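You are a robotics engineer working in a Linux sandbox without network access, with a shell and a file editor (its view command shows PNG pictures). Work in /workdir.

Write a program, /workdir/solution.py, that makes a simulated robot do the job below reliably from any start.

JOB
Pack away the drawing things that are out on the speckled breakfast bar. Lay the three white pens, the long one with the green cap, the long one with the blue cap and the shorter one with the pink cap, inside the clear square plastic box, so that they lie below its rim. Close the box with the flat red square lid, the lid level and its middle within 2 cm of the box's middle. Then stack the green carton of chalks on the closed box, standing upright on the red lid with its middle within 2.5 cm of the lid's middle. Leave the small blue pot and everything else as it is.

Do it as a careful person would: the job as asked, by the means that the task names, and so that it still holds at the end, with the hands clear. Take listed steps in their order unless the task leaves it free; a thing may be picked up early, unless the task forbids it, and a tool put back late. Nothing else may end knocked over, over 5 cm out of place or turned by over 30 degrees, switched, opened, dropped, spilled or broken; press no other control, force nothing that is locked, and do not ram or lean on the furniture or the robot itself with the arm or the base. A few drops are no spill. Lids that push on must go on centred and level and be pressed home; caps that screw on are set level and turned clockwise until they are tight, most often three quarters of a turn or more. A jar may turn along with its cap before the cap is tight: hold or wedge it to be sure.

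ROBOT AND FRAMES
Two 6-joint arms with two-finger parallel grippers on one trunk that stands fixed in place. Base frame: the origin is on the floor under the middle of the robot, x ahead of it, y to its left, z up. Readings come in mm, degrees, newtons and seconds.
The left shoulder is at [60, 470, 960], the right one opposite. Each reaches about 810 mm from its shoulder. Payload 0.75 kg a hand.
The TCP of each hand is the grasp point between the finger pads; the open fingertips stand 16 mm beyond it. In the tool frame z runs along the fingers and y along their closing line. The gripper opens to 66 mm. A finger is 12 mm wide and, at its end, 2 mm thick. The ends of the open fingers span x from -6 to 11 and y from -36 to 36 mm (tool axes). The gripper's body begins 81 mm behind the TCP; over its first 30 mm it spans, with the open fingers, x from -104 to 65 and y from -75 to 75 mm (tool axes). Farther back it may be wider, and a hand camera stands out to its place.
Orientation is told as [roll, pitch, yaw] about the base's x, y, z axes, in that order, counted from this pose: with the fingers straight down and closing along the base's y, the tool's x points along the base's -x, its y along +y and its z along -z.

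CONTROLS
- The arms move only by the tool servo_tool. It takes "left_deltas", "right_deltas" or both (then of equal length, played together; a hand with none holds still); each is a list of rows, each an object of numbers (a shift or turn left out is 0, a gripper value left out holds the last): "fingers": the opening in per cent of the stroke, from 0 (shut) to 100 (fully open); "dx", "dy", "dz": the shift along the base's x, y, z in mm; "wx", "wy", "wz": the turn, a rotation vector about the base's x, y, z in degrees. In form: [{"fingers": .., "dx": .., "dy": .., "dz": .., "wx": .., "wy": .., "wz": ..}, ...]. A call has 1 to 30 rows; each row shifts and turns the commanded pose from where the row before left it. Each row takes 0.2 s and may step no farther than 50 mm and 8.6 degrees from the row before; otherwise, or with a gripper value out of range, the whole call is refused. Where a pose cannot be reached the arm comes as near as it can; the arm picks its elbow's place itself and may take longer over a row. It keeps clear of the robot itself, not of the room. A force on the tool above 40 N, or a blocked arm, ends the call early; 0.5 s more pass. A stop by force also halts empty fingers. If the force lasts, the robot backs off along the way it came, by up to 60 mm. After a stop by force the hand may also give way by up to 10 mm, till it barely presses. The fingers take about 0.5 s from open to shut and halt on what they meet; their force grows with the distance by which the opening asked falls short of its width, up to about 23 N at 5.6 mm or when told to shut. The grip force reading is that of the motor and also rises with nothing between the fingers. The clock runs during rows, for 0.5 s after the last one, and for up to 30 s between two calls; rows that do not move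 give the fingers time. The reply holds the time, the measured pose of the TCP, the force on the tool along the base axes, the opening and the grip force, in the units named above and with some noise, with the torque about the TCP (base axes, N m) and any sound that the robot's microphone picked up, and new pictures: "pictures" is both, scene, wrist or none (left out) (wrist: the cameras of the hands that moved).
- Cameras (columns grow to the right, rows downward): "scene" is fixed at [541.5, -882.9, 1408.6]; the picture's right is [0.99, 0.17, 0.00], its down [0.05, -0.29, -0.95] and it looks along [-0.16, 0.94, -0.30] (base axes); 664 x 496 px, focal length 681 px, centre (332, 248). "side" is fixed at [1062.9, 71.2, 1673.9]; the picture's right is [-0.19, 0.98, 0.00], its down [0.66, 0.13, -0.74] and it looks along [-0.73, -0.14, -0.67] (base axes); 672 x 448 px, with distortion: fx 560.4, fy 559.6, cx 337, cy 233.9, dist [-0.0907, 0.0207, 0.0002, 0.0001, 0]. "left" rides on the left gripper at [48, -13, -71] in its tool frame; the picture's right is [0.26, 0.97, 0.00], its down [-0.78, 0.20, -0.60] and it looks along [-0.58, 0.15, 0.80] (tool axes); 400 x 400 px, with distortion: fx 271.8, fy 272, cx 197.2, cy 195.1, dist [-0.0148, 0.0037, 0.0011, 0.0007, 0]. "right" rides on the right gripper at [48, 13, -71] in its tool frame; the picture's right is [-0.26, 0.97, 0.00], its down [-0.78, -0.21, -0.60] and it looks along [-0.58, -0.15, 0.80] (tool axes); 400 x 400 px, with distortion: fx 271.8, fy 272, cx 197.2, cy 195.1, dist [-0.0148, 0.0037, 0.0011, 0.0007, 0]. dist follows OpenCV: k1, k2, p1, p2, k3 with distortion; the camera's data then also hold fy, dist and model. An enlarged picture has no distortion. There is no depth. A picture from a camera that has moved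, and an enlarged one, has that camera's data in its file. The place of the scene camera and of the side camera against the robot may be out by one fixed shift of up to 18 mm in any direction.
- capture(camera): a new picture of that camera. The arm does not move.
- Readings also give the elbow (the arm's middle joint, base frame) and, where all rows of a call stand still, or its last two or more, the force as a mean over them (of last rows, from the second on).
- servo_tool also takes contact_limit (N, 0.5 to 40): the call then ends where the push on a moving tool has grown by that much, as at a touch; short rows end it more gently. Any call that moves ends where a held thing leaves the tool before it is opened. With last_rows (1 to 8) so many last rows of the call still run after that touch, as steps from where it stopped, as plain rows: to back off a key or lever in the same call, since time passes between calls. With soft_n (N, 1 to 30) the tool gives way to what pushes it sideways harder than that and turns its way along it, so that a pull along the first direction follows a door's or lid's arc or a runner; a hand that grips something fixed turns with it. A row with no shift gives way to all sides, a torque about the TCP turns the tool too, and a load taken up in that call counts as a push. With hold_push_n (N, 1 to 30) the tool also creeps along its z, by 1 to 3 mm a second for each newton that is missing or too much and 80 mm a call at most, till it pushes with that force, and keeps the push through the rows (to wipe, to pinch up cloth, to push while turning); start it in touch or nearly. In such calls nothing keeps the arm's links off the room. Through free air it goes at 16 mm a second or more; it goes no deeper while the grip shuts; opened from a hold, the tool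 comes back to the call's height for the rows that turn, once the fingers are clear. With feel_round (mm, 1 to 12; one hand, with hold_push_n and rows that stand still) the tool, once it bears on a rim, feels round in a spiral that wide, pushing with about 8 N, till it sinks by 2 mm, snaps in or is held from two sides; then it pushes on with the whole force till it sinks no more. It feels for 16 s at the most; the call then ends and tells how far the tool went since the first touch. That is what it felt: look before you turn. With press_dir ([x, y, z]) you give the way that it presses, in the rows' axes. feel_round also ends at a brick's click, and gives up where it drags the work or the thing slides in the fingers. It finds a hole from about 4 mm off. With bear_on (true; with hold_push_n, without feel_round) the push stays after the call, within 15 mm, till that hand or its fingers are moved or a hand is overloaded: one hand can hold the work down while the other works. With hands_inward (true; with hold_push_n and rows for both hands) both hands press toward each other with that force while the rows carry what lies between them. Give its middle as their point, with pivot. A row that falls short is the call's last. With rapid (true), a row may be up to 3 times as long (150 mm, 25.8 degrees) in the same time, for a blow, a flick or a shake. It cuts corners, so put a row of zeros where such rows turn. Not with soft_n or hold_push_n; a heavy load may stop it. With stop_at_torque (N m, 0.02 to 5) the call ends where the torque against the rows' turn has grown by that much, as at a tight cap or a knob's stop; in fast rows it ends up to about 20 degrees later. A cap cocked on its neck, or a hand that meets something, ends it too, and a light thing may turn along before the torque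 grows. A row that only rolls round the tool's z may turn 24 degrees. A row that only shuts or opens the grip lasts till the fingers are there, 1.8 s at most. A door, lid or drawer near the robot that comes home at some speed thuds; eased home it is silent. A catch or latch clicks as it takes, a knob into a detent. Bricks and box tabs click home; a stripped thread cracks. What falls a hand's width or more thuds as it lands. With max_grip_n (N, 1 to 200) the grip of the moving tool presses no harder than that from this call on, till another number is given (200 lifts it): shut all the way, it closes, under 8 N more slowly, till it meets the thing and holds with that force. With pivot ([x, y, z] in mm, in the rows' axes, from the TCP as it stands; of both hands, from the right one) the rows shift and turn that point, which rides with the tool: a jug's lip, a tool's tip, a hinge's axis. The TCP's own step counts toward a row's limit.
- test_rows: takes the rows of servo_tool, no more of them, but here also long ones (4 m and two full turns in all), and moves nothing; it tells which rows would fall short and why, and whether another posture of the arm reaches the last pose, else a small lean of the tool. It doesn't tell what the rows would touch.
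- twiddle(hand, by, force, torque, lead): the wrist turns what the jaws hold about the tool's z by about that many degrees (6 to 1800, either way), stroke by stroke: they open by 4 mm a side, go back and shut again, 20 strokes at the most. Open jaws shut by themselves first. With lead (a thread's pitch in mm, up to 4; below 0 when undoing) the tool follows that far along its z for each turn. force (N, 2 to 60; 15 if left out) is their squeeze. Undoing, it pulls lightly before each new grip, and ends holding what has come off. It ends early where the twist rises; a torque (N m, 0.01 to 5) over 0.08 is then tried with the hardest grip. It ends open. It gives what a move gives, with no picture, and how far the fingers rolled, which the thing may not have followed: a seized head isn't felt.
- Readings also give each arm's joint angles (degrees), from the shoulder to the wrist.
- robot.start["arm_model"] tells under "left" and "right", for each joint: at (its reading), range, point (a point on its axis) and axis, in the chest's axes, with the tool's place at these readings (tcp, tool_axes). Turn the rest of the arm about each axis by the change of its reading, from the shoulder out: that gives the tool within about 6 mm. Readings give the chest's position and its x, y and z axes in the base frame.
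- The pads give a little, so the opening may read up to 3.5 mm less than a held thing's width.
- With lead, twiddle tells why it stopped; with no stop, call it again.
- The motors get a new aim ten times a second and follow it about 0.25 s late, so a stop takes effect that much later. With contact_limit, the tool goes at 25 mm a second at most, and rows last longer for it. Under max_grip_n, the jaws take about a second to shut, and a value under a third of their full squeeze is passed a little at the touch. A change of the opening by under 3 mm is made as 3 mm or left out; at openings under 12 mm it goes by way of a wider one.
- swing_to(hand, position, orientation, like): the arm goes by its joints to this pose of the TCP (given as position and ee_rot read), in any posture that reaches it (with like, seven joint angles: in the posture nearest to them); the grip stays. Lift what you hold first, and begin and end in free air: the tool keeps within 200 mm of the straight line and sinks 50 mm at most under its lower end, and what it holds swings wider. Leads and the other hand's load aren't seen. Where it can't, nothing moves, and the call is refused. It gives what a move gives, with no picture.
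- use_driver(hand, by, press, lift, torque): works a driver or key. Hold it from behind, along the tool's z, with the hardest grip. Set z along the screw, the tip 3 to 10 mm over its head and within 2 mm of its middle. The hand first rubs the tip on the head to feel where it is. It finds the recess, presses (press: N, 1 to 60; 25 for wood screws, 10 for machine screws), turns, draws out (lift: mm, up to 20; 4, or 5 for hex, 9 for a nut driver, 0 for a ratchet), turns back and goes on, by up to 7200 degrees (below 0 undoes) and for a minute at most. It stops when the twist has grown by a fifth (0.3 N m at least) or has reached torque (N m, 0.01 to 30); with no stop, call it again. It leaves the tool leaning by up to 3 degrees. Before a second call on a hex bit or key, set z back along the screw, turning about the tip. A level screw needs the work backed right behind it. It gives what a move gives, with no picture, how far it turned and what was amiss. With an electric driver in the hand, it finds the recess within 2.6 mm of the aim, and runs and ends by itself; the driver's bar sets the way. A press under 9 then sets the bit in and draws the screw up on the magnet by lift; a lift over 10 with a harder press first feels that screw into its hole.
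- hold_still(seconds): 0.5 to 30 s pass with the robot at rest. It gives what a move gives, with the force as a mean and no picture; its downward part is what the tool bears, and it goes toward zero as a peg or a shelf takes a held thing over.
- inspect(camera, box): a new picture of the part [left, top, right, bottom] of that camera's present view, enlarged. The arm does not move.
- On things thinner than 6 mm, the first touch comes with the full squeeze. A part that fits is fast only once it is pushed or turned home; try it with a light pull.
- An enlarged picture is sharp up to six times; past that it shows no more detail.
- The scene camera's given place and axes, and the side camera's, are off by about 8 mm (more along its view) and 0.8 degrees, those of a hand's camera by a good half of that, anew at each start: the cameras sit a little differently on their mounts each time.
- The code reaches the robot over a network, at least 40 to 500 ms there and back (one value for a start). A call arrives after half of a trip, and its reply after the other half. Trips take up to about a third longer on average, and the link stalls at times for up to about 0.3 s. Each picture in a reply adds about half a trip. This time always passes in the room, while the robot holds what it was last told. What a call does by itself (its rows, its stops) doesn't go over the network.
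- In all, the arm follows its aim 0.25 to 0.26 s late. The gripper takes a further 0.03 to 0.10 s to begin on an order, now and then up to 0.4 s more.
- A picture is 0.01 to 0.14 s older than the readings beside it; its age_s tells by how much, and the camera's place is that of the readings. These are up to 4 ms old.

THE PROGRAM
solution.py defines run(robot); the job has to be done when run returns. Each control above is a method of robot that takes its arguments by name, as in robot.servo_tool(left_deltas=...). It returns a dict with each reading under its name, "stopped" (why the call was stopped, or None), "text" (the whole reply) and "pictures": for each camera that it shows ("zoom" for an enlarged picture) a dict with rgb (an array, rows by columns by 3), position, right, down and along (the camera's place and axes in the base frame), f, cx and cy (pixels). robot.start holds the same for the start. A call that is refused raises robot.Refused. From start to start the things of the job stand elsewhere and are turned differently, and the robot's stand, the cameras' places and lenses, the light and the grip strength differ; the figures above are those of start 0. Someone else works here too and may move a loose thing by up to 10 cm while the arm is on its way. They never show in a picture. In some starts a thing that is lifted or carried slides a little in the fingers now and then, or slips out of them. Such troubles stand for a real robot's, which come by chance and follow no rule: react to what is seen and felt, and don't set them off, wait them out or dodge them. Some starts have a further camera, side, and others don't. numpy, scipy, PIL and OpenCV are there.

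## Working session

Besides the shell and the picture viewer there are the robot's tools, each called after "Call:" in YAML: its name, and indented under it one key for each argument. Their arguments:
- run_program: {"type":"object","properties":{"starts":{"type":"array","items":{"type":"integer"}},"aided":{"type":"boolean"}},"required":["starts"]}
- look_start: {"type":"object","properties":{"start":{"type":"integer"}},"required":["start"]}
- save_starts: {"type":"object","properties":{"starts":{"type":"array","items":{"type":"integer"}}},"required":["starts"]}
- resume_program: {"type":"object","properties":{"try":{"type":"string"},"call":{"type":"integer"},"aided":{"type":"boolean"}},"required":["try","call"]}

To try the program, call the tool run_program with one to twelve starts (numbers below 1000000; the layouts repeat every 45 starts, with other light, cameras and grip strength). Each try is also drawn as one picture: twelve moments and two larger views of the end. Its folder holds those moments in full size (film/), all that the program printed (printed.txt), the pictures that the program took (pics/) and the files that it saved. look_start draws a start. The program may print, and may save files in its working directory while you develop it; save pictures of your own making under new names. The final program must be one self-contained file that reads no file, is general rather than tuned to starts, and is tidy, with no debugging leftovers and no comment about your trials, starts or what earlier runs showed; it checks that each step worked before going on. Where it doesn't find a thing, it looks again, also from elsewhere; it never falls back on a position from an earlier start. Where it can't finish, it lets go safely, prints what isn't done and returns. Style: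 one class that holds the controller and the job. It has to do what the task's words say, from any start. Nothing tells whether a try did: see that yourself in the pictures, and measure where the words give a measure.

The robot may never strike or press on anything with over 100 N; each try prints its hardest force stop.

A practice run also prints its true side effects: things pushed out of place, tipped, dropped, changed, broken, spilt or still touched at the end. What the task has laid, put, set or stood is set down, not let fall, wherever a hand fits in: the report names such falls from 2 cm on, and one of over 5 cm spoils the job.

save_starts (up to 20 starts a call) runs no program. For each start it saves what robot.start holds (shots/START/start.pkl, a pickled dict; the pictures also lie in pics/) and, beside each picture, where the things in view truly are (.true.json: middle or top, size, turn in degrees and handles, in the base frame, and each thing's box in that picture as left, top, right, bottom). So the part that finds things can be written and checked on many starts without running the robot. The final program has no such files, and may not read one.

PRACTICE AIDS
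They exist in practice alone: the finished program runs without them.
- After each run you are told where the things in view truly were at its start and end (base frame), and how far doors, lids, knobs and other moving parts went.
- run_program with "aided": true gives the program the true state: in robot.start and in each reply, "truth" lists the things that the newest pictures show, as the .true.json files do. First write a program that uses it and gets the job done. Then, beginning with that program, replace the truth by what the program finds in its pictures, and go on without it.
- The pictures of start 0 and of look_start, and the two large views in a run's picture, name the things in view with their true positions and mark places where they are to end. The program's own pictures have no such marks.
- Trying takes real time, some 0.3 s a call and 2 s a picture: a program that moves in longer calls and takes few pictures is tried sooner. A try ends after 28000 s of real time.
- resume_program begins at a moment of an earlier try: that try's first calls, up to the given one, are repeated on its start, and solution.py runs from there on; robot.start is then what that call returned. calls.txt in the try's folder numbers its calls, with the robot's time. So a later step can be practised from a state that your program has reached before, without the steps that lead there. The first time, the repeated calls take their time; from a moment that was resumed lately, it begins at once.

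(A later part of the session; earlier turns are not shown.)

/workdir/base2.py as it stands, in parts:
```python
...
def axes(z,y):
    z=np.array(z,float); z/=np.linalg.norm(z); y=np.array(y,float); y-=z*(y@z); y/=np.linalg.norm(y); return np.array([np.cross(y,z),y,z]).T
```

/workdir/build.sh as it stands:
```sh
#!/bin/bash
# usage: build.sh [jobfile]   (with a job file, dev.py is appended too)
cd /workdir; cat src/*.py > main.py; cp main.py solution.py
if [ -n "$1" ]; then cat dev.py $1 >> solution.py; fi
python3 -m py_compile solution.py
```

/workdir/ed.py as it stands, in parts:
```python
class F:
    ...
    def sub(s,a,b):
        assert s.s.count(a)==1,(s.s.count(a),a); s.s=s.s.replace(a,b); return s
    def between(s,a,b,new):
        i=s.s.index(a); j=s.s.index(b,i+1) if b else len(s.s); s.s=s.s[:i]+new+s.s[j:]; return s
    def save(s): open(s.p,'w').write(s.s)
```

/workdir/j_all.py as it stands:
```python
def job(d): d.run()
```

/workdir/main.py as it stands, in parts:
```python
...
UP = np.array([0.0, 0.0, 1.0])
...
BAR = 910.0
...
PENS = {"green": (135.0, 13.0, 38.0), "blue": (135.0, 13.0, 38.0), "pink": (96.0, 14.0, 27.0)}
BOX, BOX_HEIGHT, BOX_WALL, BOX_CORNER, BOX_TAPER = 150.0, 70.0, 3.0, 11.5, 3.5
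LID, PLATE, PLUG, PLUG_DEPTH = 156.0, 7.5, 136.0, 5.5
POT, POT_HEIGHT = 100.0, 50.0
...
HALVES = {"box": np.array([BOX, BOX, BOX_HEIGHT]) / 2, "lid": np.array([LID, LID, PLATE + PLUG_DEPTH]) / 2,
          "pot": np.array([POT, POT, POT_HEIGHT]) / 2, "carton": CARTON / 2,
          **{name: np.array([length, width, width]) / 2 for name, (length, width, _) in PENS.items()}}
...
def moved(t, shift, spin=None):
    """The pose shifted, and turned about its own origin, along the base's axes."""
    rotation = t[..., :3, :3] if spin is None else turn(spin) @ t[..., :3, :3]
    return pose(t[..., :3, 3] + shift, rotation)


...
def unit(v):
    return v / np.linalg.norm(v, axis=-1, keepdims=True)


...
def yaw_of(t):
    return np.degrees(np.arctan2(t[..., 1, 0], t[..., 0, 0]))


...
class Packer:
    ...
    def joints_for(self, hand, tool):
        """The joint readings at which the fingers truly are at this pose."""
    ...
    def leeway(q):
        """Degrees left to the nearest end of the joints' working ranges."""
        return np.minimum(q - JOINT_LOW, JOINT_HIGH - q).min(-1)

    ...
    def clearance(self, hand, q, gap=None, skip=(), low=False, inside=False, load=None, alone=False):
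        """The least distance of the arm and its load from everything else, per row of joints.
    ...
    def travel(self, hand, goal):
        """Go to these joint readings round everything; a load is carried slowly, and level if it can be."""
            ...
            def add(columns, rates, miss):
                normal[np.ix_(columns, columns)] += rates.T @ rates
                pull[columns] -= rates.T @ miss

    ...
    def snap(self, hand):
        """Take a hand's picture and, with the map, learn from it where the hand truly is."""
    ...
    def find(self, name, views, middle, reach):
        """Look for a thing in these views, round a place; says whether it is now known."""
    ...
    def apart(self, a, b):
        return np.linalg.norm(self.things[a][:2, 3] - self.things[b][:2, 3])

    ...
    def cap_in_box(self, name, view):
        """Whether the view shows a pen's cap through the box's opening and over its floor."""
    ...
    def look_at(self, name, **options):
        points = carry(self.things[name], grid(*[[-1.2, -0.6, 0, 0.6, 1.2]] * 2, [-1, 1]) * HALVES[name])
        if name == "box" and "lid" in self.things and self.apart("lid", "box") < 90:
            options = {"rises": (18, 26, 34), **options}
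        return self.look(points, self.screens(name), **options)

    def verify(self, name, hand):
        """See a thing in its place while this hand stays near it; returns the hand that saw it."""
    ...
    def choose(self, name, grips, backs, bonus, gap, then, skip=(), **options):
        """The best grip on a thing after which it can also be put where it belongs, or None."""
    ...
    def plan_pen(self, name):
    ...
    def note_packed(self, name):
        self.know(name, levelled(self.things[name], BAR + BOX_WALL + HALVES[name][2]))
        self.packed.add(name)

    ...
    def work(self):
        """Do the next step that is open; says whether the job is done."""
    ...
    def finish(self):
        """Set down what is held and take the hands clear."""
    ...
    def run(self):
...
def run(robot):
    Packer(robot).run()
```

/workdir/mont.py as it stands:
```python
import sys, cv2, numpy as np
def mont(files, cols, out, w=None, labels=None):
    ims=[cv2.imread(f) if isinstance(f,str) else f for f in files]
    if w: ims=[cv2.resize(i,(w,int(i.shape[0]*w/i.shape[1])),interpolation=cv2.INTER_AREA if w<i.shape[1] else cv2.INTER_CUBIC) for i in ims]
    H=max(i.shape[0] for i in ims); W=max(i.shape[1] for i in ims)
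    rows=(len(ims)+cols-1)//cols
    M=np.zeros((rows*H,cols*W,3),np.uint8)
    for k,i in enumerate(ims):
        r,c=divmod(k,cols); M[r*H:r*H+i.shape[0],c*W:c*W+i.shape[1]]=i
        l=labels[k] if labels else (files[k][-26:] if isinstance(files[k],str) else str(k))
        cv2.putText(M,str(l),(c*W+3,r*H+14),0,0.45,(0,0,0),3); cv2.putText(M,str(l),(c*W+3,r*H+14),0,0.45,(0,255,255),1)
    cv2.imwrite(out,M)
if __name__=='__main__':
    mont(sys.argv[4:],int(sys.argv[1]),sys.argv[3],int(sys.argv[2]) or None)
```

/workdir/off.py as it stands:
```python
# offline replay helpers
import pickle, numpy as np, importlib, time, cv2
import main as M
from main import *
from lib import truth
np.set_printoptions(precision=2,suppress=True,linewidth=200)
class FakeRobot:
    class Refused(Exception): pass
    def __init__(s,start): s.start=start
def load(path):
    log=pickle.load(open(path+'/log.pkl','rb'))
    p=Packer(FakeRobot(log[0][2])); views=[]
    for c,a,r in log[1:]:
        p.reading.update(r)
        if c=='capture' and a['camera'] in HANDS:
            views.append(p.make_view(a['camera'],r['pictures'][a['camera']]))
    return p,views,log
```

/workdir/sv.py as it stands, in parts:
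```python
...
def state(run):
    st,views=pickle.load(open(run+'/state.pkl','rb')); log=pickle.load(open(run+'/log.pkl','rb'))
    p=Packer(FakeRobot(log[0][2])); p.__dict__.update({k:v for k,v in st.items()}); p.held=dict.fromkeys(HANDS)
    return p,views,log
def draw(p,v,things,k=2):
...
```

```bash
cd /workdir && cat ed.py && cat al.py slip.py && ls runs && df -h /workdir | tail -1 && du -sh runs && nproc && free -m
```

```text
class F:
    def __init__(s,n): s.p='/workdir/src/'+n+'.py'; s.s=open(s.p).read()
    def sub(s,a,b):
        assert s.s.count(a)==1,(s.s.count(a),a); s.s=s.s.replace(a,b); return s
    def between(s,a,b,new):
        i=s.s.index(a); j=s.s.index(b,i+1) if b else len(s.s); s.s=s.s[:i]+new+s.s[j:]; return s
    def save(s): open(s.p,'w').write(s.s)
# list the alarms of runs: view number, and what the following search found
import sys,re
for r in sys.argv[1:]:
    L=open(r+'/dev.txt').read().split('\n'); last=None; print(r)
    for i,l in enumerate(L):
        m=re.search(r'snap \w+ #(\d+)',l)
        if m: last=m.group(1)
        if 'TROUBLE' in l and 'TROUBLE' not in L[i-1]:
            k=next((x for x in L[i:] if ' know ' in x),'')
            print('  view',last,l.split(']')[0]+']',l.split('<')[1].strip()[:70],'|',k[k.find('know'):][:12],k[k.rfind('['):] if 'seen' in l else '')
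        if '!!' in l: print('    ',l[:200])
# believed vs true place of things while they are held / jumps of resting things
from sv import *
import sys
TN={'lid':'food box lid','carton':'chalks box','box':'food box','green':'green felt pen','blue':'blue felt pen','pink':'pink marker pen'}
for run in sys.argv[1:]:
    p,views,log=state(run); T=[]; cur={}; jumps=[]
    for i,(c,a,r) in enumerate(log):
        for t in r.get('truth') or []:
            o=cur.get(t['name'])
            if o and t['name'] in [*TN.values(),'snack pot'] and o['centre'][2]==t['centre'][2] and o['centre'][2] in (916,917,945,966,1000,935) and np.linalg.norm(np.subtract(o['centre'],t['centre']))>24: jumps.append((i,t['name'],np.subtract(t['centre'],o['centre'])[:2].tolist()))
            cur[t['name']]=t
        T.append({t['name']:t for t in r.get('truth') or []})
    first=next(th for i,v,th in views if len(th)>=7)
    ns=[n for n in TN if TN[n] in T[0]]
    A=np.array([T[0][TN[n]]['centre'][:2] for n in ns],float); B=np.array([first[n][:2,3] for n in ns])
    U,S,Vt=np.linalg.svd((B-B.mean(0)).T@(A-A.mean(0))); R=U@Vt; d=B.mean(0)-R@A.mean(0)
    out={}
    for k,(i,v,th) in enumerate(views):
        for n in TN:
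            if n in th and TN[n] in T[i] and abs(th[n][2,3]-first[n][2,3])>24 and not (n=='carton' and abs(th[n][2,3]-1077.5)<1.5):
                t=T[i][TN[n]]; c=np.array(t['centre'],float); c[:2]=R@c[:2]+d
                tilt=np.degrees(np.arccos(abs(th[n][2,0 if n in PENS else 2]).clip(0,1)))
                out.setdefault(n,[]).append('%.0f/%.0f'%(np.linalg.norm(c-th[n][:3,3]),abs(min(t['tilt'],180-t['tilt'])-tilt)))
    print(run[5:],'; '.join(n+' '+' '.join(x) for n,x in out.items()),'JUMPS',jumps)
003_start0
004_start1
005_start0
005_start7
006_start0
006_start12
006_start2
006_start4
006_start6
006_start9
007_start0
008_start0
009_start0
010_start0
010_start12
010_start2
010_start23
011_start1
011_start12
011_start20
011_start23
011_start29
011_start9
012_start1
012_start10
012_start11
012_start13
012_start14
012_start15
012_start3
012_start4
012_start5
012_start6
012_start7
012_start8
013_start1
013_start11
013_start15
013_start4
013_start5
013_start6
/dev/vda        252G  6.2G   76G   8% /
3.3G	runs
2
               total        used        free      shared  buff/cache   available
Mem:            3984         350        3608          13         252        3634
Swap:              0           0           0
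```

```bash
cd /workdir && cat > /tmp/e1.py <<'EOF'
from ed import F
F('a_head').sub('''PATIENCE = 16
''','''ROUNDS, RETRIES = 50, 4
''').sub('''def about(axis, angle):''','''def called(name):
    return f"the {name} pen" if name in PENS else f"the {name}"


def about(axis, angle):''').save()
f=F('d_find')
f.sub('''        rests = {"lid": [POT_HEIGHT, BOX_HEIGHT - PLUG_DEPTH / 2, 0.0],
                 "carton": [0.0, BOX_HEIGHT + PLATE] if self.packed == set(PENS) else [0.0]}
        heights = BAR + HALVES[name][2] + np.array(rests.get(name, [0.0]))
''','''        rests = [0.0]
        if name == "lid":
            rests = [POT_HEIGHT, BOX_HEIGHT - PLUG_DEPTH / 2, 0.0]
        elif name == "carton" and self.packed == set(PENS):
            rests.append(BOX_HEIGHT + PLATE)
        elif self.near_box(name):
            rests.append(BOX_HEIGHT)
        heights = BAR + HALVES[name][2] + np.array(rests)
''')
f.sub('''    def review(self, view, target=None):''','''    def near_box(self, name):
        """Whether this is a pen that was last known in, over or beside the box."""
        return name in PENS and {name, "box", "pot"} <= set(self.things) and self.apart(name, "box") < BOX

    def review(self, view, target=None):''')
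f.sub('''f"not seen where expected: {', '.join(sorted(gone))}"''','''"not seen where expected: " + ", ".join(map(called, sorted(gone)))''')
f.sub('f"the {name} is not to be seen in its place"','f"{called(name)} is not to be seen in its place"')
f.sub('f"the {name} was not found"','f"{called(name)} was not found"')
f.sub('''        if name in PENS and known and self.apart(name, "box") < BOX:
            if any(self.cap_in_box(name, self.look_at("box", rises=(70, 85))) for _ in range(2)):
                return self.note_packed(name)
''','''        if self.near_box(name):
            views += [self.look_at("box", rises=(70, 85)) for _ in range(2)]
            on_rim = self.find(name, views, self.things["box"][:2, 3], BOX) and self.things[name][2, 3] > BAR + BOX_HEIGHT
            if not on_rim and any(self.cap_in_box(name, view) for view in views):
                return self.note_packed(name)
            self.lost.add(name)
''')
f.save()
f=F('e_job')
f.sub('f"the fingers did not get hold of the {name}"','f"the fingers did not get hold of {called(name)}"')
f.sub('f"the {load.name} has left the fingers"','f"{called(load.name)} has left the fingers"')
f.sub('''        self.travel(hand, hover)
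        eye = self.verify(name, hand)
''','''        above = self.joints_for(hand, moved(self.things[name] @ to_grip, plan.back + 85 * UP))
        if name not in PENS and self.leeway(above) > 0 and self.clearance(hand, above)[0] > 20:
            self.travel(hand, above)
            self.review(self.snap(hand))
        self.travel(hand, hover)
        eye = self.verify(name, hand)
''')
f.sub('''        plans = [self.choose(name, grips, -60 * unit(axes[:, :, 2] - 0.4 * UP), bonus + extra, gap, self.pen_place, low=True)
                 for gap, extra in ((27.0, 1.5), (21.0, 0.0))]
''','''        backs, on_rim = -60 * unit(axes[:, :, 2] - 0.4 * UP), t[2, 3] > BAR + BOX_HEIGHT
        plans = [self.choose(name, grips, backs, bonus + extra, gap, self.pen_place, skip=["box"] * int(on_rim), low=True)
                 for gap, extra in ((27.0, 1.5), (21.0, 0.0))]
''')
f.save()
f=F('g_carton')
f.between('    def run(self):','        self.finish()\n','''    def run(self):
        troubles = Counter()
        for _ in range(ROUNDS):
            try:
                if self.work():
                    break
                troubles.clear()
            except (Trouble, ValueError, cv2.error) as trouble:
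                print(f"Trouble: {trouble}.")
                troubles[str(trouble)] += 1
                if troubles[str(trouble)] == RETRIES:
                    break
''')
f.sub('''f"the {name} pen is not in the box"''','''f"{called(name)} is not in the box"''')
f.save()
EOF
PYTHONPATH=. python3 /tmp/e1.py && ./build.sh j_all.py && python3 -c "import numpy as np; print(issubclass(np.linalg.LinAlgError, ValueError), np.__version__)"; grep -n "FAULT\|TROUBLE" runs/013_start15/dev.txt | head -20; cat sv.py; cat replay.py
```

```text
True 2.3.5
46:[48 t131 w315]   FAULT drop green
47:[50 t134 w321]  < pack_pen TROUBLE the green has left the fingers
69:[84 t241 w570]  < search TROUBLE the green was not found
88:[112 t337 w836]  < search TROUBLE the green was not found
109:[143 t446 w1115]  < search TROUBLE the green was not found
128:[174 t556 w1353]  < search TROUBLE the green was not found
147:[205 t675 w1639]  < search TROUBLE the green was not found
166:[238 t798 w1970]  < search TROUBLE the green was not found
187:[269 t907 w2308]  < search TROUBLE the green was not found
206:[296 t991 w2568]  < search TROUBLE the green was not found
225:[332 t1120 w2978]  < search TROUBLE the green was not found
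244:[365 t1236 w3341]  < search TROUBLE the green was not found
263:[396 t1349 w3661]  < search TROUBLE the green was not found
282:[426 t1448 w3920]  < search TROUBLE the green was not found
303:[457 t1547 w4222]  < search TROUBLE the green was not found
324:[492 t1657 w4472]  < search TROUBLE the green was not found
345:[525 t1765 w4703]  < search TROUBLE the green was not found
# usage: sv.py run view_numbers...   montage of views with the believed things drawn in
import sys, pickle, numpy as np, cv2, main as M
from main import *
from off import FakeRobot
from mont import mont
np.set_printoptions(precision=2,suppress=True,linewidth=200)
def state(run):
    st,views=pickle.load(open(run+'/state.pkl','rb')); log=pickle.load(open(run+'/log.pkl','rb'))
    p=Packer(FakeRobot(log[0][2])); p.__dict__.update({k:v for k,v in st.items()}); p.held=dict.fromkeys(HANDS)
    return p,views,log
def draw(p,v,things,k=2):
    im=cv2.resize(v.rgb,None,fx=k,fy=k,interpolation=cv2.INTER_CUBIC)
    for n,t in things.items():
        if n=='pot': continue
        for part,c in p.parts(n):
            pts,_=p.outline(v,carry(t,part))
            for u in p.project(v,pts):
                if np.abs(u).max()<2000: cv2.circle(im,tuple(np.int32((u+0.5)*k)),1,(255,255,0),-1)
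    return im
if __name__=='__main__':
    p,views,log=state(sys.argv[1]); ids=list(map(int,sys.argv[2:]))
    ims=[draw(p,views[i][1],views[i][2]) for i in ids]
    for im,i in zip(ims,ids): cv2.putText(im,str(i),(8,30),0,1,(0,255,255),2)
    c=min(len(ims),3 if len(ims)>4 else 2); ims+=[np.zeros_like(ims[0])]*(-len(ims)%c)
    out=np.vstack([np.hstack(ims[i:i+c]) for i in range(0,len(ims),c)]); f=min(1,1500/out.shape[1])
    cv2.imwrite('v/sv.png',cv2.resize(out,None,fx=f,fy=f,interpolation=cv2.INTER_AREA)[...,::-1])
# usage: replay.py run_dir [tail]  -- runs the present solution.py (dev build) on logged replies until they part
import sys, pickle, os, importlib.util, numpy as np
log=pickle.load(open(sys.argv[1]+'/log.pkl','rb'))
class End(BaseException): pass
class R:
    class Refused(Exception): pass
    def __init__(s): s.start=log[0][2]; s.i=0
    def __getattr__(s,c):
        def f(**a):
            s.i+=1
            if s.i>=len(log) or log[s.i][0]!=c or set(a)!=set(log[s.i][1]): raise End(f'parted at {s.i}/{len(log)}: {c}')
            return log[s.i][2]
        return f
spec=importlib.util.spec_from_file_location('solution','/workdir/solution.py'); m=importlib.util.module_from_spec(spec); sys.modules['solution']=m; spec.loader.exec_module(m)
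os.makedirs('/workdir/v/replay',exist_ok=True); os.chdir('/workdir/v/replay')
try: m.run(R())
except End as e: print(e)
os.system('tail -n %s dev.txt'%(sys.argv[2] if len(sys.argv)>2 else 30))
```

```bash
cd /workdir && sed -n 44,70p runs/013_start15/dev.txt | cut -c1-170; cat > /tmp/t1.py <<'EOF'
from sv import *
import time
p,views,log=state('runs/013_start15')
ids=[k for k,(i,v,th) in enumerate(views) if 50<i<84]
print(ids)
p.things=dict(views[ids[0]][2]); p.lost={'green'}
vs=[views[k][1] for k in ids[:2]]
t0=time.time(); print(p.find('green',vs,p.things['box'][:2,3],BOX),p.things['green'][:3,3],yaw_of(p.things['green']),time.time()-t0)
print([t for t in log[views[ids[1]][0]][2]['truth'] if 'green' in t['name']])
pl=p.plan_pen('green'); print(pl and (pl.merit,pl.hand))
ims=[draw(p,v,p.things) for v in vs]; cv2.imwrite('v/sv.png',np.hstack(ims)[...,::-1])
EOF
PYTHONPATH=. python3 /tmp/t1.py
```

```text
[45 t124 w295]    settle right [-0.3 -0.3  0.9 -0.2 -0.1 -0.2] -> [-0.3 -0.3  0.9 -0.2 -0.1 -0.2] 0
[46 t125 w299]    gap right 0 -> 11.4 32.2
[48 t131 w315]   FAULT drop green
[50 t134 w321]  < pack_pen TROUBLE the green has left the fingers
[50 t134 w321]  > search green
[52 t139 w330]   gap right 66.0 -> 66.0 0.2
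[53 t139 w331]   snap right #19 True [ 0.1 -0.   0.6  0.1 -0.2 -0.1] q [  51   21   52   -7   87 -148]
[53 t139 w331]   > cap_in_box green
[53 t139 w331]   < cap_in_box False
[55 t143 w339]   snap right #20 True [ 0.1 -0.3 -0.2  0.2 -0.2  0. ] q [  65   -3   90  -31   66 -111]
[55 t143 w339]   > cap_in_box green
[55 t143 w339]   < cap_in_box False
[57 t146 w347]   snap right #21 True [-0.2 -0.  -0.3  0.1 -0.3  0.1] q [  83   11   61  -55  104 -107]
[57 t146 w347]   know green [ 345.8 -136.1  916.5] yaw -15.1 tilt 0.0 [  -0.9  -46.7 -130.2  -11.    -6.5    8.3]
[59 t152 w359]   snap right #22 True [ 0.1  0.   0.  -0.  -0.5 -0. ] q [ 59  14  65 -17 112 -48]
[61 t158 w373]   snap right #23 True [-0.2  0.3  0.1 -0.3 -0.3 -0.1] q [ 24   7  83  33 104 -13]
[64 t169 w398]   snap left #24 True [ 0.   0.2  1.2 -0.1  0.  -0.2] q [ 69  24  72 -46  40 -70]
[66 t174 w410]   snap left #25 True [-0.   0.4  0.7  0.1 -0.   0.1] q [  58   38   33  -20   76 -152]
[70 t189 w443]   snap right #26 True [ 0.2 -0.2 -0.8 -0.  -0.2  0. ] q [ 34 -52 141 -30  62 -61]
[73 t200 w467]   snap left #27 True [-0.3  0.  -0.1  0.1  0.   0.1] q [39 13 72 35 93 43]
[76 t214 w495]   snap right #28 True [ 0.2  0.6  0.7  0.1 -0.  -0. ] q [  8 -11 102  23  54 135]
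[78 t221 w511]   snap right #29 True [ 0.3  0.7  0.3 -0.2  0.  -0.1] q [ -9  -8 106  51  81  46]
[80 t228 w530]   snap right #30 True [-0.1  0.6  0.7 -0.1 -0.  -0.1] q [  1   4  59  40 105  91]
[82 t235 w548]   snap right #31 True [ 0.2  0.6  0.8  0.  -0.1 -0.1] q [ 37  14  68 -11  86 139]
[84 t241 w567]   snap right #32 True [-0.   0.3 -0.   0.   0.  -0. ] q [ 46 -16  99 -14  66 129]
[84 t241 w570]  < search TROUBLE the green was not found
[84 t241 w570]  > search greenTraceback (most recent call last):
  File "/tmp/t1.py", line 1, in <module>
    from sv import *
  File "/workdir/sv.py", line 2, in <module>
    import sys, pickle, numpy as np, cv2, main as M
ModuleNotFoundError: No module named 'cv2'
```

```bash
cd /workdir && echo $PYTHONPATH; cp /tmp/t1.py t_tmp.py; python3 t_tmp.py
```

```text
[19, 20, 21, 22, 23, 24, 25, 26, 27, 28, 29, 30, 31]
True [ 336.16 -130.94  986.5 ] -14.673599640138484 0.9632308483123779
[{'name': 'green felt pen', 'centre': [337.0, -132.0, 986.0], 'size': [13.0, 13.0, 135.0], 'yaw': 132.0, 'tilt': 90, 'foot_top_z': [980.0, 993.0]}]
(np.float64(14.080568857393338), 'right')
```

View /workdir/v/sv.png

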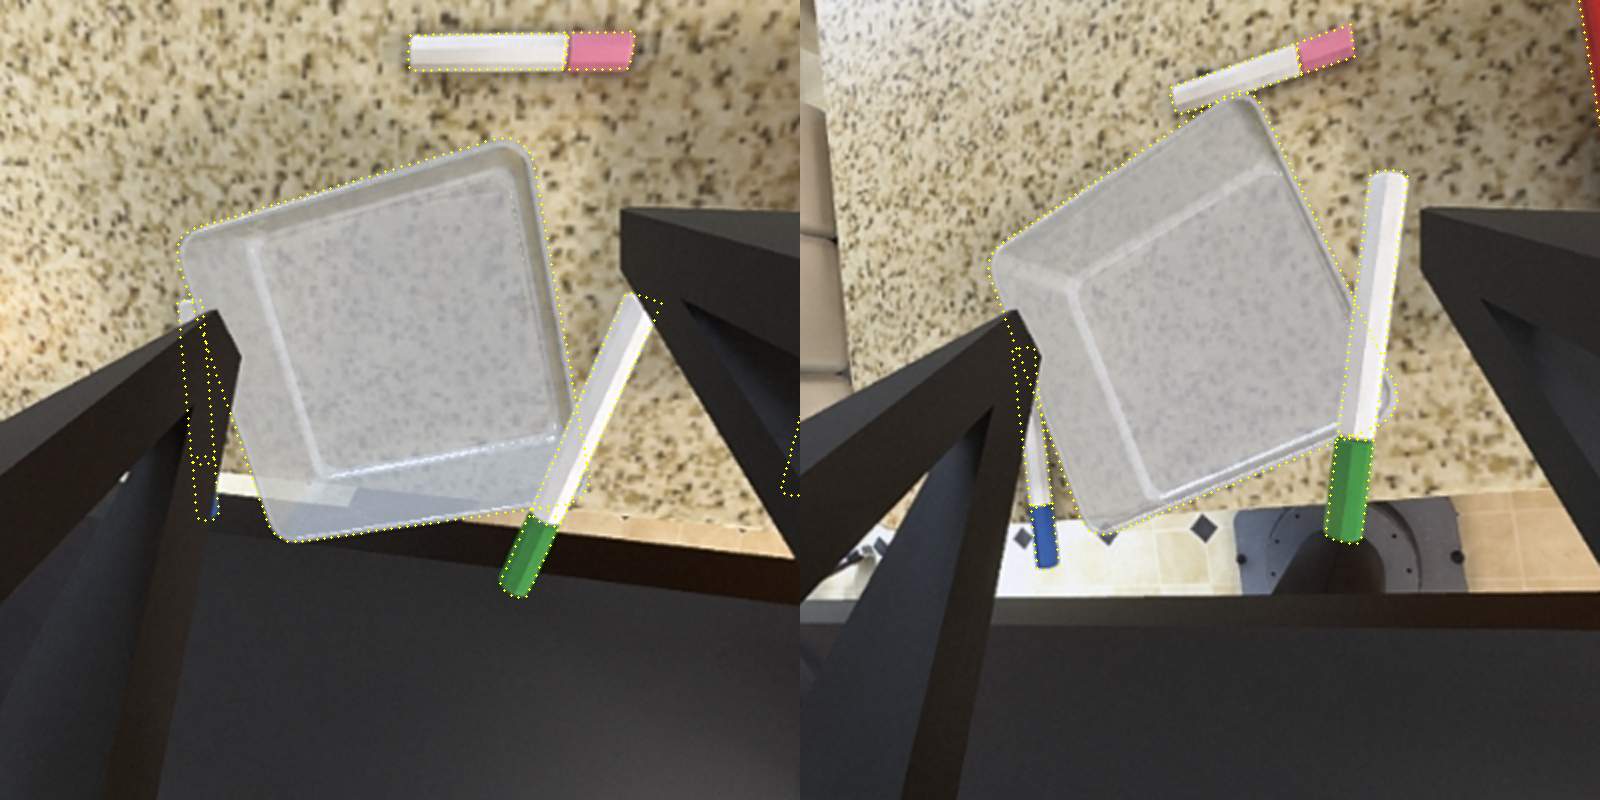

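```bash
cd /workdir && ./build.sh j_all.py
```

```text
(no output)
```

Call:
run_program:
  starts: [16,17,18,19,21,22]
  aided: true

```text
start 16: the program ran to its end; ended at 486 s after 209 calls; force stops 0; side effects: none; picture: runs/014_start16/film.png
truly, at the start (base frame, mm): green felt pen middle [312.0, 120.0, 916.0], turned 90.0 degrees; food box middle [394.0, 257.0, 945.0], turned -81.0 degrees; blue felt pen middle [312.0, 370.0, 916.0], turned 90.0 degrees; pink marker pen middle [500.0, 202.0, 917.0], turned 0.0 degrees; food box lid middle [400.0, 0.0, 966.0], turned 0.0 degrees; chalks box middle [667.0, 242.0, 1000.0], turned 0.0 degrees; dumpling press lever middle [380.0, -489.0, 1023.0], turned to 105.0 degrees (shut 0.0, open 105.0); dumpling press middle [380.0, -592.0, 935.0], turned 0.0 degrees; lettuce heart middle [514.0, -424.0, 942.0], turned 0.0 degrees; lettuce heart middle [521.0, -366.0, 940.0], turned 3.0 degrees; salad board middle [515.0, -390.0, 915.0], turned 0.0 degrees; filled dumpling wrapper middle [550.0, -555.0, 931.0], turned 0.0 degrees; blue-sprig dumpling plate middle [550.0, -590.0, 919.0], turned 86.0 degrees; filled dumpling wrapper middle [550.0, -625.0, 931.0], turned 0.0 degrees; snack pot middle [400.0, 0.0, 935.0], turned 0.0 degrees
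truly, at the end (base frame, mm): green felt pen middle [370.0, 279.0, 920.0], turned 144.0 degrees; food box middle [372.0, 278.0, 945.0], turned -81.0 degrees; blue felt pen middle [374.0, 274.0, 933.0], turned 53.0 degrees; pink marker pen middle [392.0, 259.0, 942.0], turned -43.0 degrees; food box lid middle [373.0, 275.0, 981.0], turned 9.0 degrees; chalks box middle [373.0, 271.0, 1078.0], turned 39.0 degrees; dumpling press lever middle [380.0, -489.0, 1023.0], turned to 105.0 degrees (shut 0.0, open 105.0); dumpling press middle [380.0, -592.0, 935.0], turned 0.0 degrees; lettuce heart middle [514.0, -424.0, 942.0], turned 0.0 degrees; lettuce heart middle [521.0, -366.0, 940.0], turned 3.0 degrees; salad board middle [515.0, -390.0, 915.0], turned 0.0 degrees; filled dumpling wrapper middle [550.0, -555.0, 931.0], turned 0.0 degrees
truly, parts that move: dumpling press lever turns from 0 (shut) to 105 (open) degrees: 105 at the start, 105 to 105 on the way, 105 at the end; near bar stool seat turns from -180 (shut) to 180 (open) degrees: -0 at the start, -0 to -0 on the way, -0 at the end
Trouble: the box is not to be seen in its place.
Trouble: the carton is no longer seen in the fingers.
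The pens are in the box, the lid is on and the carton stands on it.

start 17: the program ran to its end; ended at 422 s after 193 calls; force stops 0; side effects: none; picture: runs/014_start17/film.png
truly, at the start (base frame, mm): green felt pen middle [362.0, 70.0, 916.0], turned 90.0 degrees; food box middle [400.0, 184.0, 945.0], turned 180.0 degrees; blue felt pen middle [362.0, 320.0, 916.0], turned 90.0 degrees; pink marker pen middle [550.0, 152.0, 917.0], turned 0.0 degrees; food box lid middle [450.0, -50.0, 966.0], turned 0.0 degrees; chalks box middle [676.0, 137.0, 1000.0], turned 0.0 degrees; dumpling press lever middle [430.0, -539.0, 1023.0], turned to 105.0 degrees (shut 0.0, open 105.0); dumpling press middle [430.0, -642.0, 935.0], turned 0.0 degrees; lettuce heart middle [564.0, -474.0, 942.0], turned 0.0 degrees; lettuce heart middle [571.0, -416.0, 940.0], turned 3.0 degrees; salad board middle [565.0, -440.0, 915.0], turned 0.0 degrees; snack pot middle [450.0, -50.0, 935.0], turned 0.0 degrees; filled dumpling wrapper middle [600.0, -605.0, 931.0], turned 0.0 degrees; blue-sprig dumpling plate middle [600.0, -640.0, 919.0], turned 86.0 degrees; filled dumpling wrapper middle [600.0, -675.0, 931.0], turned 0.0 degrees
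truly, at the end (base frame, mm): green felt pen middle [409.0, 174.0, 920.0], turned 143.0 degrees; food box middle [400.0, 184.0, 945.0], turned 180.0 degrees; blue felt pen middle [389.0, 189.0, 920.0], turned 135.0 degrees; pink marker pen middle [446.0, 178.0, 928.0], turned -3.0 degrees; food box lid middle [397.0, 182.0, 981.0], turned 0.0 degrees; chalks box middle [397.0, 179.0, 1078.0], turned 30.0 degrees; dumpling press lever middle [430.0, -539.0, 1023.0], turned to 105.0 degrees (shut 0.0, open 105.0); dumpling press middle [430.0, -642.0, 935.0], turned 0.0 degrees; lettuce heart middle [564.0, -474.0, 942.0], turned 0.0 degrees; lettuce heart middle [571.0, -416.0, 940.0], turned 3.0 degrees; salad board middle [565.0, -440.0, 915.0], turned 0.0 degrees
truly, parts that move: dumpling press lever turns from 0 (shut) to 105 (open) degrees: 105 at the start, 105 to 105 on the way, 105 at the end; near bar stool seat turns from -180 (shut) to 180 (open) degrees: -0 at the start, -0 to -0 on the way, -0 at the end
The pens are in the box, the lid is on and the carton stands on it.

start 18: the program ran to its end; ended at 470 s after 205 calls; force stops 0; side effects: none; picture: runs/014_start18/film.png
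truly, at the start (base frame, mm): green felt pen middle [312.0, -180.0, 916.0], turned 90.0 degrees; food box middle [357.0, -71.0, 945.0], turned 175.0 degrees; blue felt pen middle [312.0, 70.0, 916.0], turned 90.0 degrees; pink marker pen middle [500.0, -98.0, 917.0], turned 0.0 degrees; food box lid middle [400.0, -300.0, 966.0], turned 0.0 degrees; chalks box middle [570.0, -21.0, 1000.0], turned 0.0 degrees; snack pot middle [400.0, -300.0, 935.0], turned 0.0 degrees
truly, at the end (base frame, mm): green felt pen middle [360.0, -70.0, 920.0], turned 34.0 degrees; food box middle [357.0, -71.0, 945.0], turned 175.0 degrees; blue felt pen middle [353.0, -73.0, 933.0], turned 123.0 degrees; pink marker pen middle [338.0, -134.0, 921.0], turned 85.0 degrees; food box lid middle [355.0, -71.0, 981.0], turned -5.0 degrees; chalks box middle [354.0, -68.0, 1078.0], turned -20.0 degrees; snack pot middle [400.0, -300.0, 935.0], turned 0.0 degrees
truly, parts that move: dumpling press lever turns from 0 (shut) to 105 (open) degrees: 105 at the start, 105 to 105 on the way, 105 at the end; near bar stool seat turns from -180 (shut) to 180 (open) degrees: -0 at the start, -0 to -0 on the way, -0 at the end
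The pens are in the box, the lid is on and the carton stands on it.

start 19: the program ran to its end; ended at 405 s after 205 calls; force stops 0; side effects: none; picture: runs/014_start19/film.png
truly, at the start (base frame, mm): green felt pen middle [362.0, 70.0, 916.0], turned 90.0 degrees; food box middle [434.0, 197.0, 945.0], turned 110.0 degrees; blue felt pen middle [362.0, 320.0, 916.0], turned 90.0 degrees; pink marker pen middle [550.0, 152.0, 917.0], turned 0.0 degrees; food box lid middle [450.0, -50.0, 966.0], turned 0.0 degrees; chalks box middle [678.0, 93.0, 1000.0], turned 0.0 degrees; dumpling press lever middle [430.0, -539.0, 1023.0], turned to 105.0 degrees (shut 0.0, open 105.0); dumpling press middle [430.0, -642.0, 935.0], turned 0.0 degrees; lettuce heart middle [564.0, -474.0, 942.0], turned 0.0 degrees; lettuce heart middle [571.0, -416.0, 940.0], turned 3.0 degrees; salad board middle [565.0, -440.0, 915.0], turned 0.0 degrees; snack pot middle [450.0, -50.0, 935.0], turned 0.0 degrees; filled dumpling wrapper middle [600.0, -605.0, 931.0], turned 0.0 degrees; blue-sprig dumpling plate middle [600.0, -640.0, 919.0], turned 86.0 degrees; filled dumpling wrapper middle [600.0, -675.0, 931.0], turned 0.0 degrees
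truly, at the end (base frame, mm): green felt pen middle [435.0, 198.0, 920.0], turned 155.0 degrees; food box middle [434.0, 197.0, 945.0], turned 110.0 degrees; blue felt pen middle [435.0, 199.0, 934.0], turned -113.0 degrees; pink marker pen middle [404.0, 211.0, 941.0], turned -31.0 degrees; food box lid middle [433.0, 198.0, 981.0], turned 20.0 degrees; chalks box middle [434.0, 194.0, 1078.0], turned 30.0 degrees; dumpling press lever middle [430.0, -539.0, 1023.0], turned to 105.0 degrees (shut 0.0, open 105.0); dumpling press middle [430.0, -642.0, 935.0], turned 0.0 degrees; lettuce heart middle [564.0, -474.0, 942.0], turned 0.0 degrees; lettuce heart middle [571.0, -416.0, 940.0], turned 3.0 degrees; salad board middle [565.0, -440.0, 915.0], turned 0.0 degrees
truly, parts that move: dumpling press lever turns from 0 (shut) to 105 (open) degrees: 105 at the start, 105 to 105 on the way, 105 at the end; near bar stool seat turns from -180 (shut) to 180 (open) degrees: -0 at the start, -0 to -0 on the way, -0 at the end
Trouble: the carton is no longer seen in the fingers.
The pens are in the box, the lid is on and the carton stands on it.

start 21: the program ran to its end; ended at 364 s after 183 calls; force stops 0; side effects: none; picture: runs/014_start21/film.png
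truly, at the start (base frame, mm): green felt pen middle [312.0, -180.0, 916.0], turned 90.0 degrees; food box middle [373.0, -53.0, 945.0], turned 24.0 degrees; blue felt pen middle [312.0, 70.0, 916.0], turned 90.0 degrees; pink marker pen middle [500.0, -98.0, 917.0], turned 0.0 degrees; food box lid middle [400.0, -300.0, 966.0], turned 0.0 degrees; chalks box middle [692.0, -111.0, 1000.0], turned 0.0 degrees; snack pot middle [400.0, -300.0, 935.0], turned 0.0 degrees; bunch of chrysanthemums middle [690.0, -431.0, 1142.0], turned 0.0 degrees; tall glass vase middle [700.0, -440.0, 1027.0], turned 0.0 degrees
truly, at the end (base frame, mm): green felt pen middle [374.0, -51.0, 920.0], turned 159.0 degrees; food box middle [373.0, -53.0, 945.0], turned 24.0 degrees; blue felt pen middle [381.0, -53.0, 933.0], turned 71.0 degrees; pink marker pen middle [381.0, -30.0, 933.0], turned 68.0 degrees; food box lid middle [373.0, -52.0, 981.0], turned 24.0 degrees; chalks box middle [373.0, -47.0, 1078.0], turned -20.0 degrees; snack pot middle [400.0, -300.0, 935.0], turned 0.0 degrees; dumpling press lever middle [380.0, -789.0, 1023.0], turned to 105.0 degrees (shut 0.0, open 105.0)
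truly, parts that move: dumpling press lever turns from 0 (shut) to 105 (open) degrees: 105 at the start, 105 to 105 on the way, 105 at the end; near bar stool seat turns from -180 (shut) to 180 (open) degrees: -0 at the start, -0 to -0 on the way, -0 at the end
The pens are in the box, the lid is on and the carton stands on it.

start 22: the program ran to its end; ended at 373 s after 196 calls; force stops 0; side effects: none; picture: runs/014_start22/film.png
truly, at the start (base frame, mm): green felt pen middle [362.0, -30.0, 916.0], turned 90.0 degrees; food box middle [399.0, 85.0, 945.0], turned 14.0 degrees; blue felt pen middle [362.0, 220.0, 916.0], turned 90.0 degrees; pink marker pen middle [550.0, 52.0, 917.0], turned 0.0 degrees; food box lid middle [450.0, -150.0, 966.0], turned 0.0 degrees; chalks box middle [694.0, 100.0, 1000.0], turned 0.0 degrees; snack pot middle [450.0, -150.0, 935.0], turned 0.0 degrees
truly, at the end (base frame, mm): green felt pen middle [395.0, 81.0, 920.0], turned 54.0 degrees; food box middle [399.0, 85.0, 945.0], turned 13.0 degrees; blue felt pen middle [403.0, 90.0, 932.0], turned 147.0 degrees; pink marker pen middle [450.0, 81.0, 929.0], turned -7.0 degrees; food box lid middle [400.0, 85.0, 981.0], turned 13.0 degrees; chalks box middle [402.0, 83.0, 1078.0], turned 30.0 degrees; dumpling press lever middle [430.0, -639.0, 1023.0], turned to 105.0 degrees (shut 0.0, open 105.0); snack pot middle [450.0, -150.0, 935.0], turned 0.0 degrees; lettuce heart middle [571.0, -516.0, 940.0], turned 3.0 degrees
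truly, parts that move: dumpling press lever turns from 0 (shut) to 105 (open) degrees: 105 at the start, 105 to 105 on the way, 105 at the end; near bar stool seat turns from -180 (shut) to 180 (open) degrees: -0 at the start, -0 to -0 on the way, -0 at the end
The pens are in the box, the lid is on and the carton stands on it.
```

```bash
cd /workdir && python3 al.py runs/014_* && python3 slip.py runs/014_*
```

```text
runs/014_start16
  view 21 [54 t146 w310] verify TROUBLE the box is not to be seen in its place | know box [37 [-22.2  21.1   0.    0.   -0.    0.5]
  view 62 [187 t421 w944] lower TROUBLE the carton is no longer seen in the fingers | know box [37 [-0.7  0.4  0.  -0.   0.  -0.2]
runs/014_start17
runs/014_start18
runs/014_start19
  view 57 [188 t362 w796] lower TROUBLE the carton is no longer seen in the fingers | know box [43 [-0.1 -0.1  0.  -0.   0.   0.1]
runs/014_start21
runs/014_start22
014_start16 green 2/0 2/0 2/0 2/0 2/0 2/0 2/0; blue 2/0 1/1; pink 1/0 1/0 3/17; lid 5/1 1/0 1/0 1/0; carton 2/0 2/1 1/1 1/1 2/1 1/1 2/2 3/0 JUMPS [(38, 'food box', [-22.0, 21.0])]
014_start17 green 2/0 2/0 1/0; blue 3/0 3/0 3/0; pink 3/0 3/0 3/1; lid 5/1 3/0 4/1 3/1; carton 0/0 2/2 JUMPS []
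014_start18 green 1/0 2/0; blue 2/0 1/0; pink 2/0 1/0 55/18 55/18 55/18; lid 4/2 2/1 1/0 2/2; carton 3/1 2/1 JUMPS []
014_start19 green 2/0 2/0; blue 2/0 1/0; pink 1/0 1/0 10/16; lid 3/1 1/0 1/0 0/0; carton 1/0 2/2 2/1 2/1 JUMPS []
014_start21 green 1/0 1/0; blue 1/0 1/1; pink 2/0 1/0; lid 3/1 2/0 2/1 1/1; carton 1/1 1/1 JUMPS []
014_start22 green 1/1 1/0; blue 2/0 2/0; pink 2/0 2/0; lid 4/1 4/2 1/0; carton 1/1 1/2 JUMPS []
```

```bash
cd /workdir && grep -n -A14 "lower" runs/014_start16/dev.txt | sed -n '/carton/,$p' | tail -60 | cut -c1-160; python3 sv.py runs/014_start16 61 62 63 64
```

```text
274:[187 t421 w944]   < lower TROUBLE the carton is no longer seen in the fingers
275-[187 t421 w944]  < stack_carton TROUBLE the carton is no longer seen in the fingers
276-[188 t425 w952]  > stack_carton
277:[188 t425 w952]   > lower left lid
278-[192 t440 w993]    snap right #63 True [ 0.2  0.6  0.3 -0.1 -0.  -0.1] q [ 52   3  88  73  21 118]
279-[192 t440 w993]    > watch left
280-[192 t440 w993]    < watch False
281-[194 t446 w1008]    snap right #64 True [-0.5 -0.1 -0.1 -0.1 -0.   0. ] q [49 25 56 61 66 29]
282-[194 t446 w1008]    > watch left
283-[194 t446 w1008]    < watch False
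284-[197 t455 w1036]    snap right #65 True [ 0.6  0.5  1.2 -0.3  0.1  0. ] q [  52   35   47   34   40 -156]
285-[197 t455 w1036]    > watch left
286-[197 t455 w1036]    < watch True
287-[197 t455 w1036]    > review lid
288-[197 t455 w1036]     know box [370.5 281.1 945. ] yaw 9.3 tilt 0.0 [-0.7  0.4  0.  -0.   0.  -0.2]
289-[197 t455 w1036]     know lid [371.9 278.2 982.5] yaw 9.3 tilt 0.2 [-0.7  0.4  0.   0.   0.  -0.2]
290-[197 t455 w1036]    < review True
291-[199 t459 w1044]    settle left [-1.1  1.9  1.1 -0.1  0.1 -0.2] -> [ 0.2  0.4 -0.  -0.2  0.   0.1] 1
```

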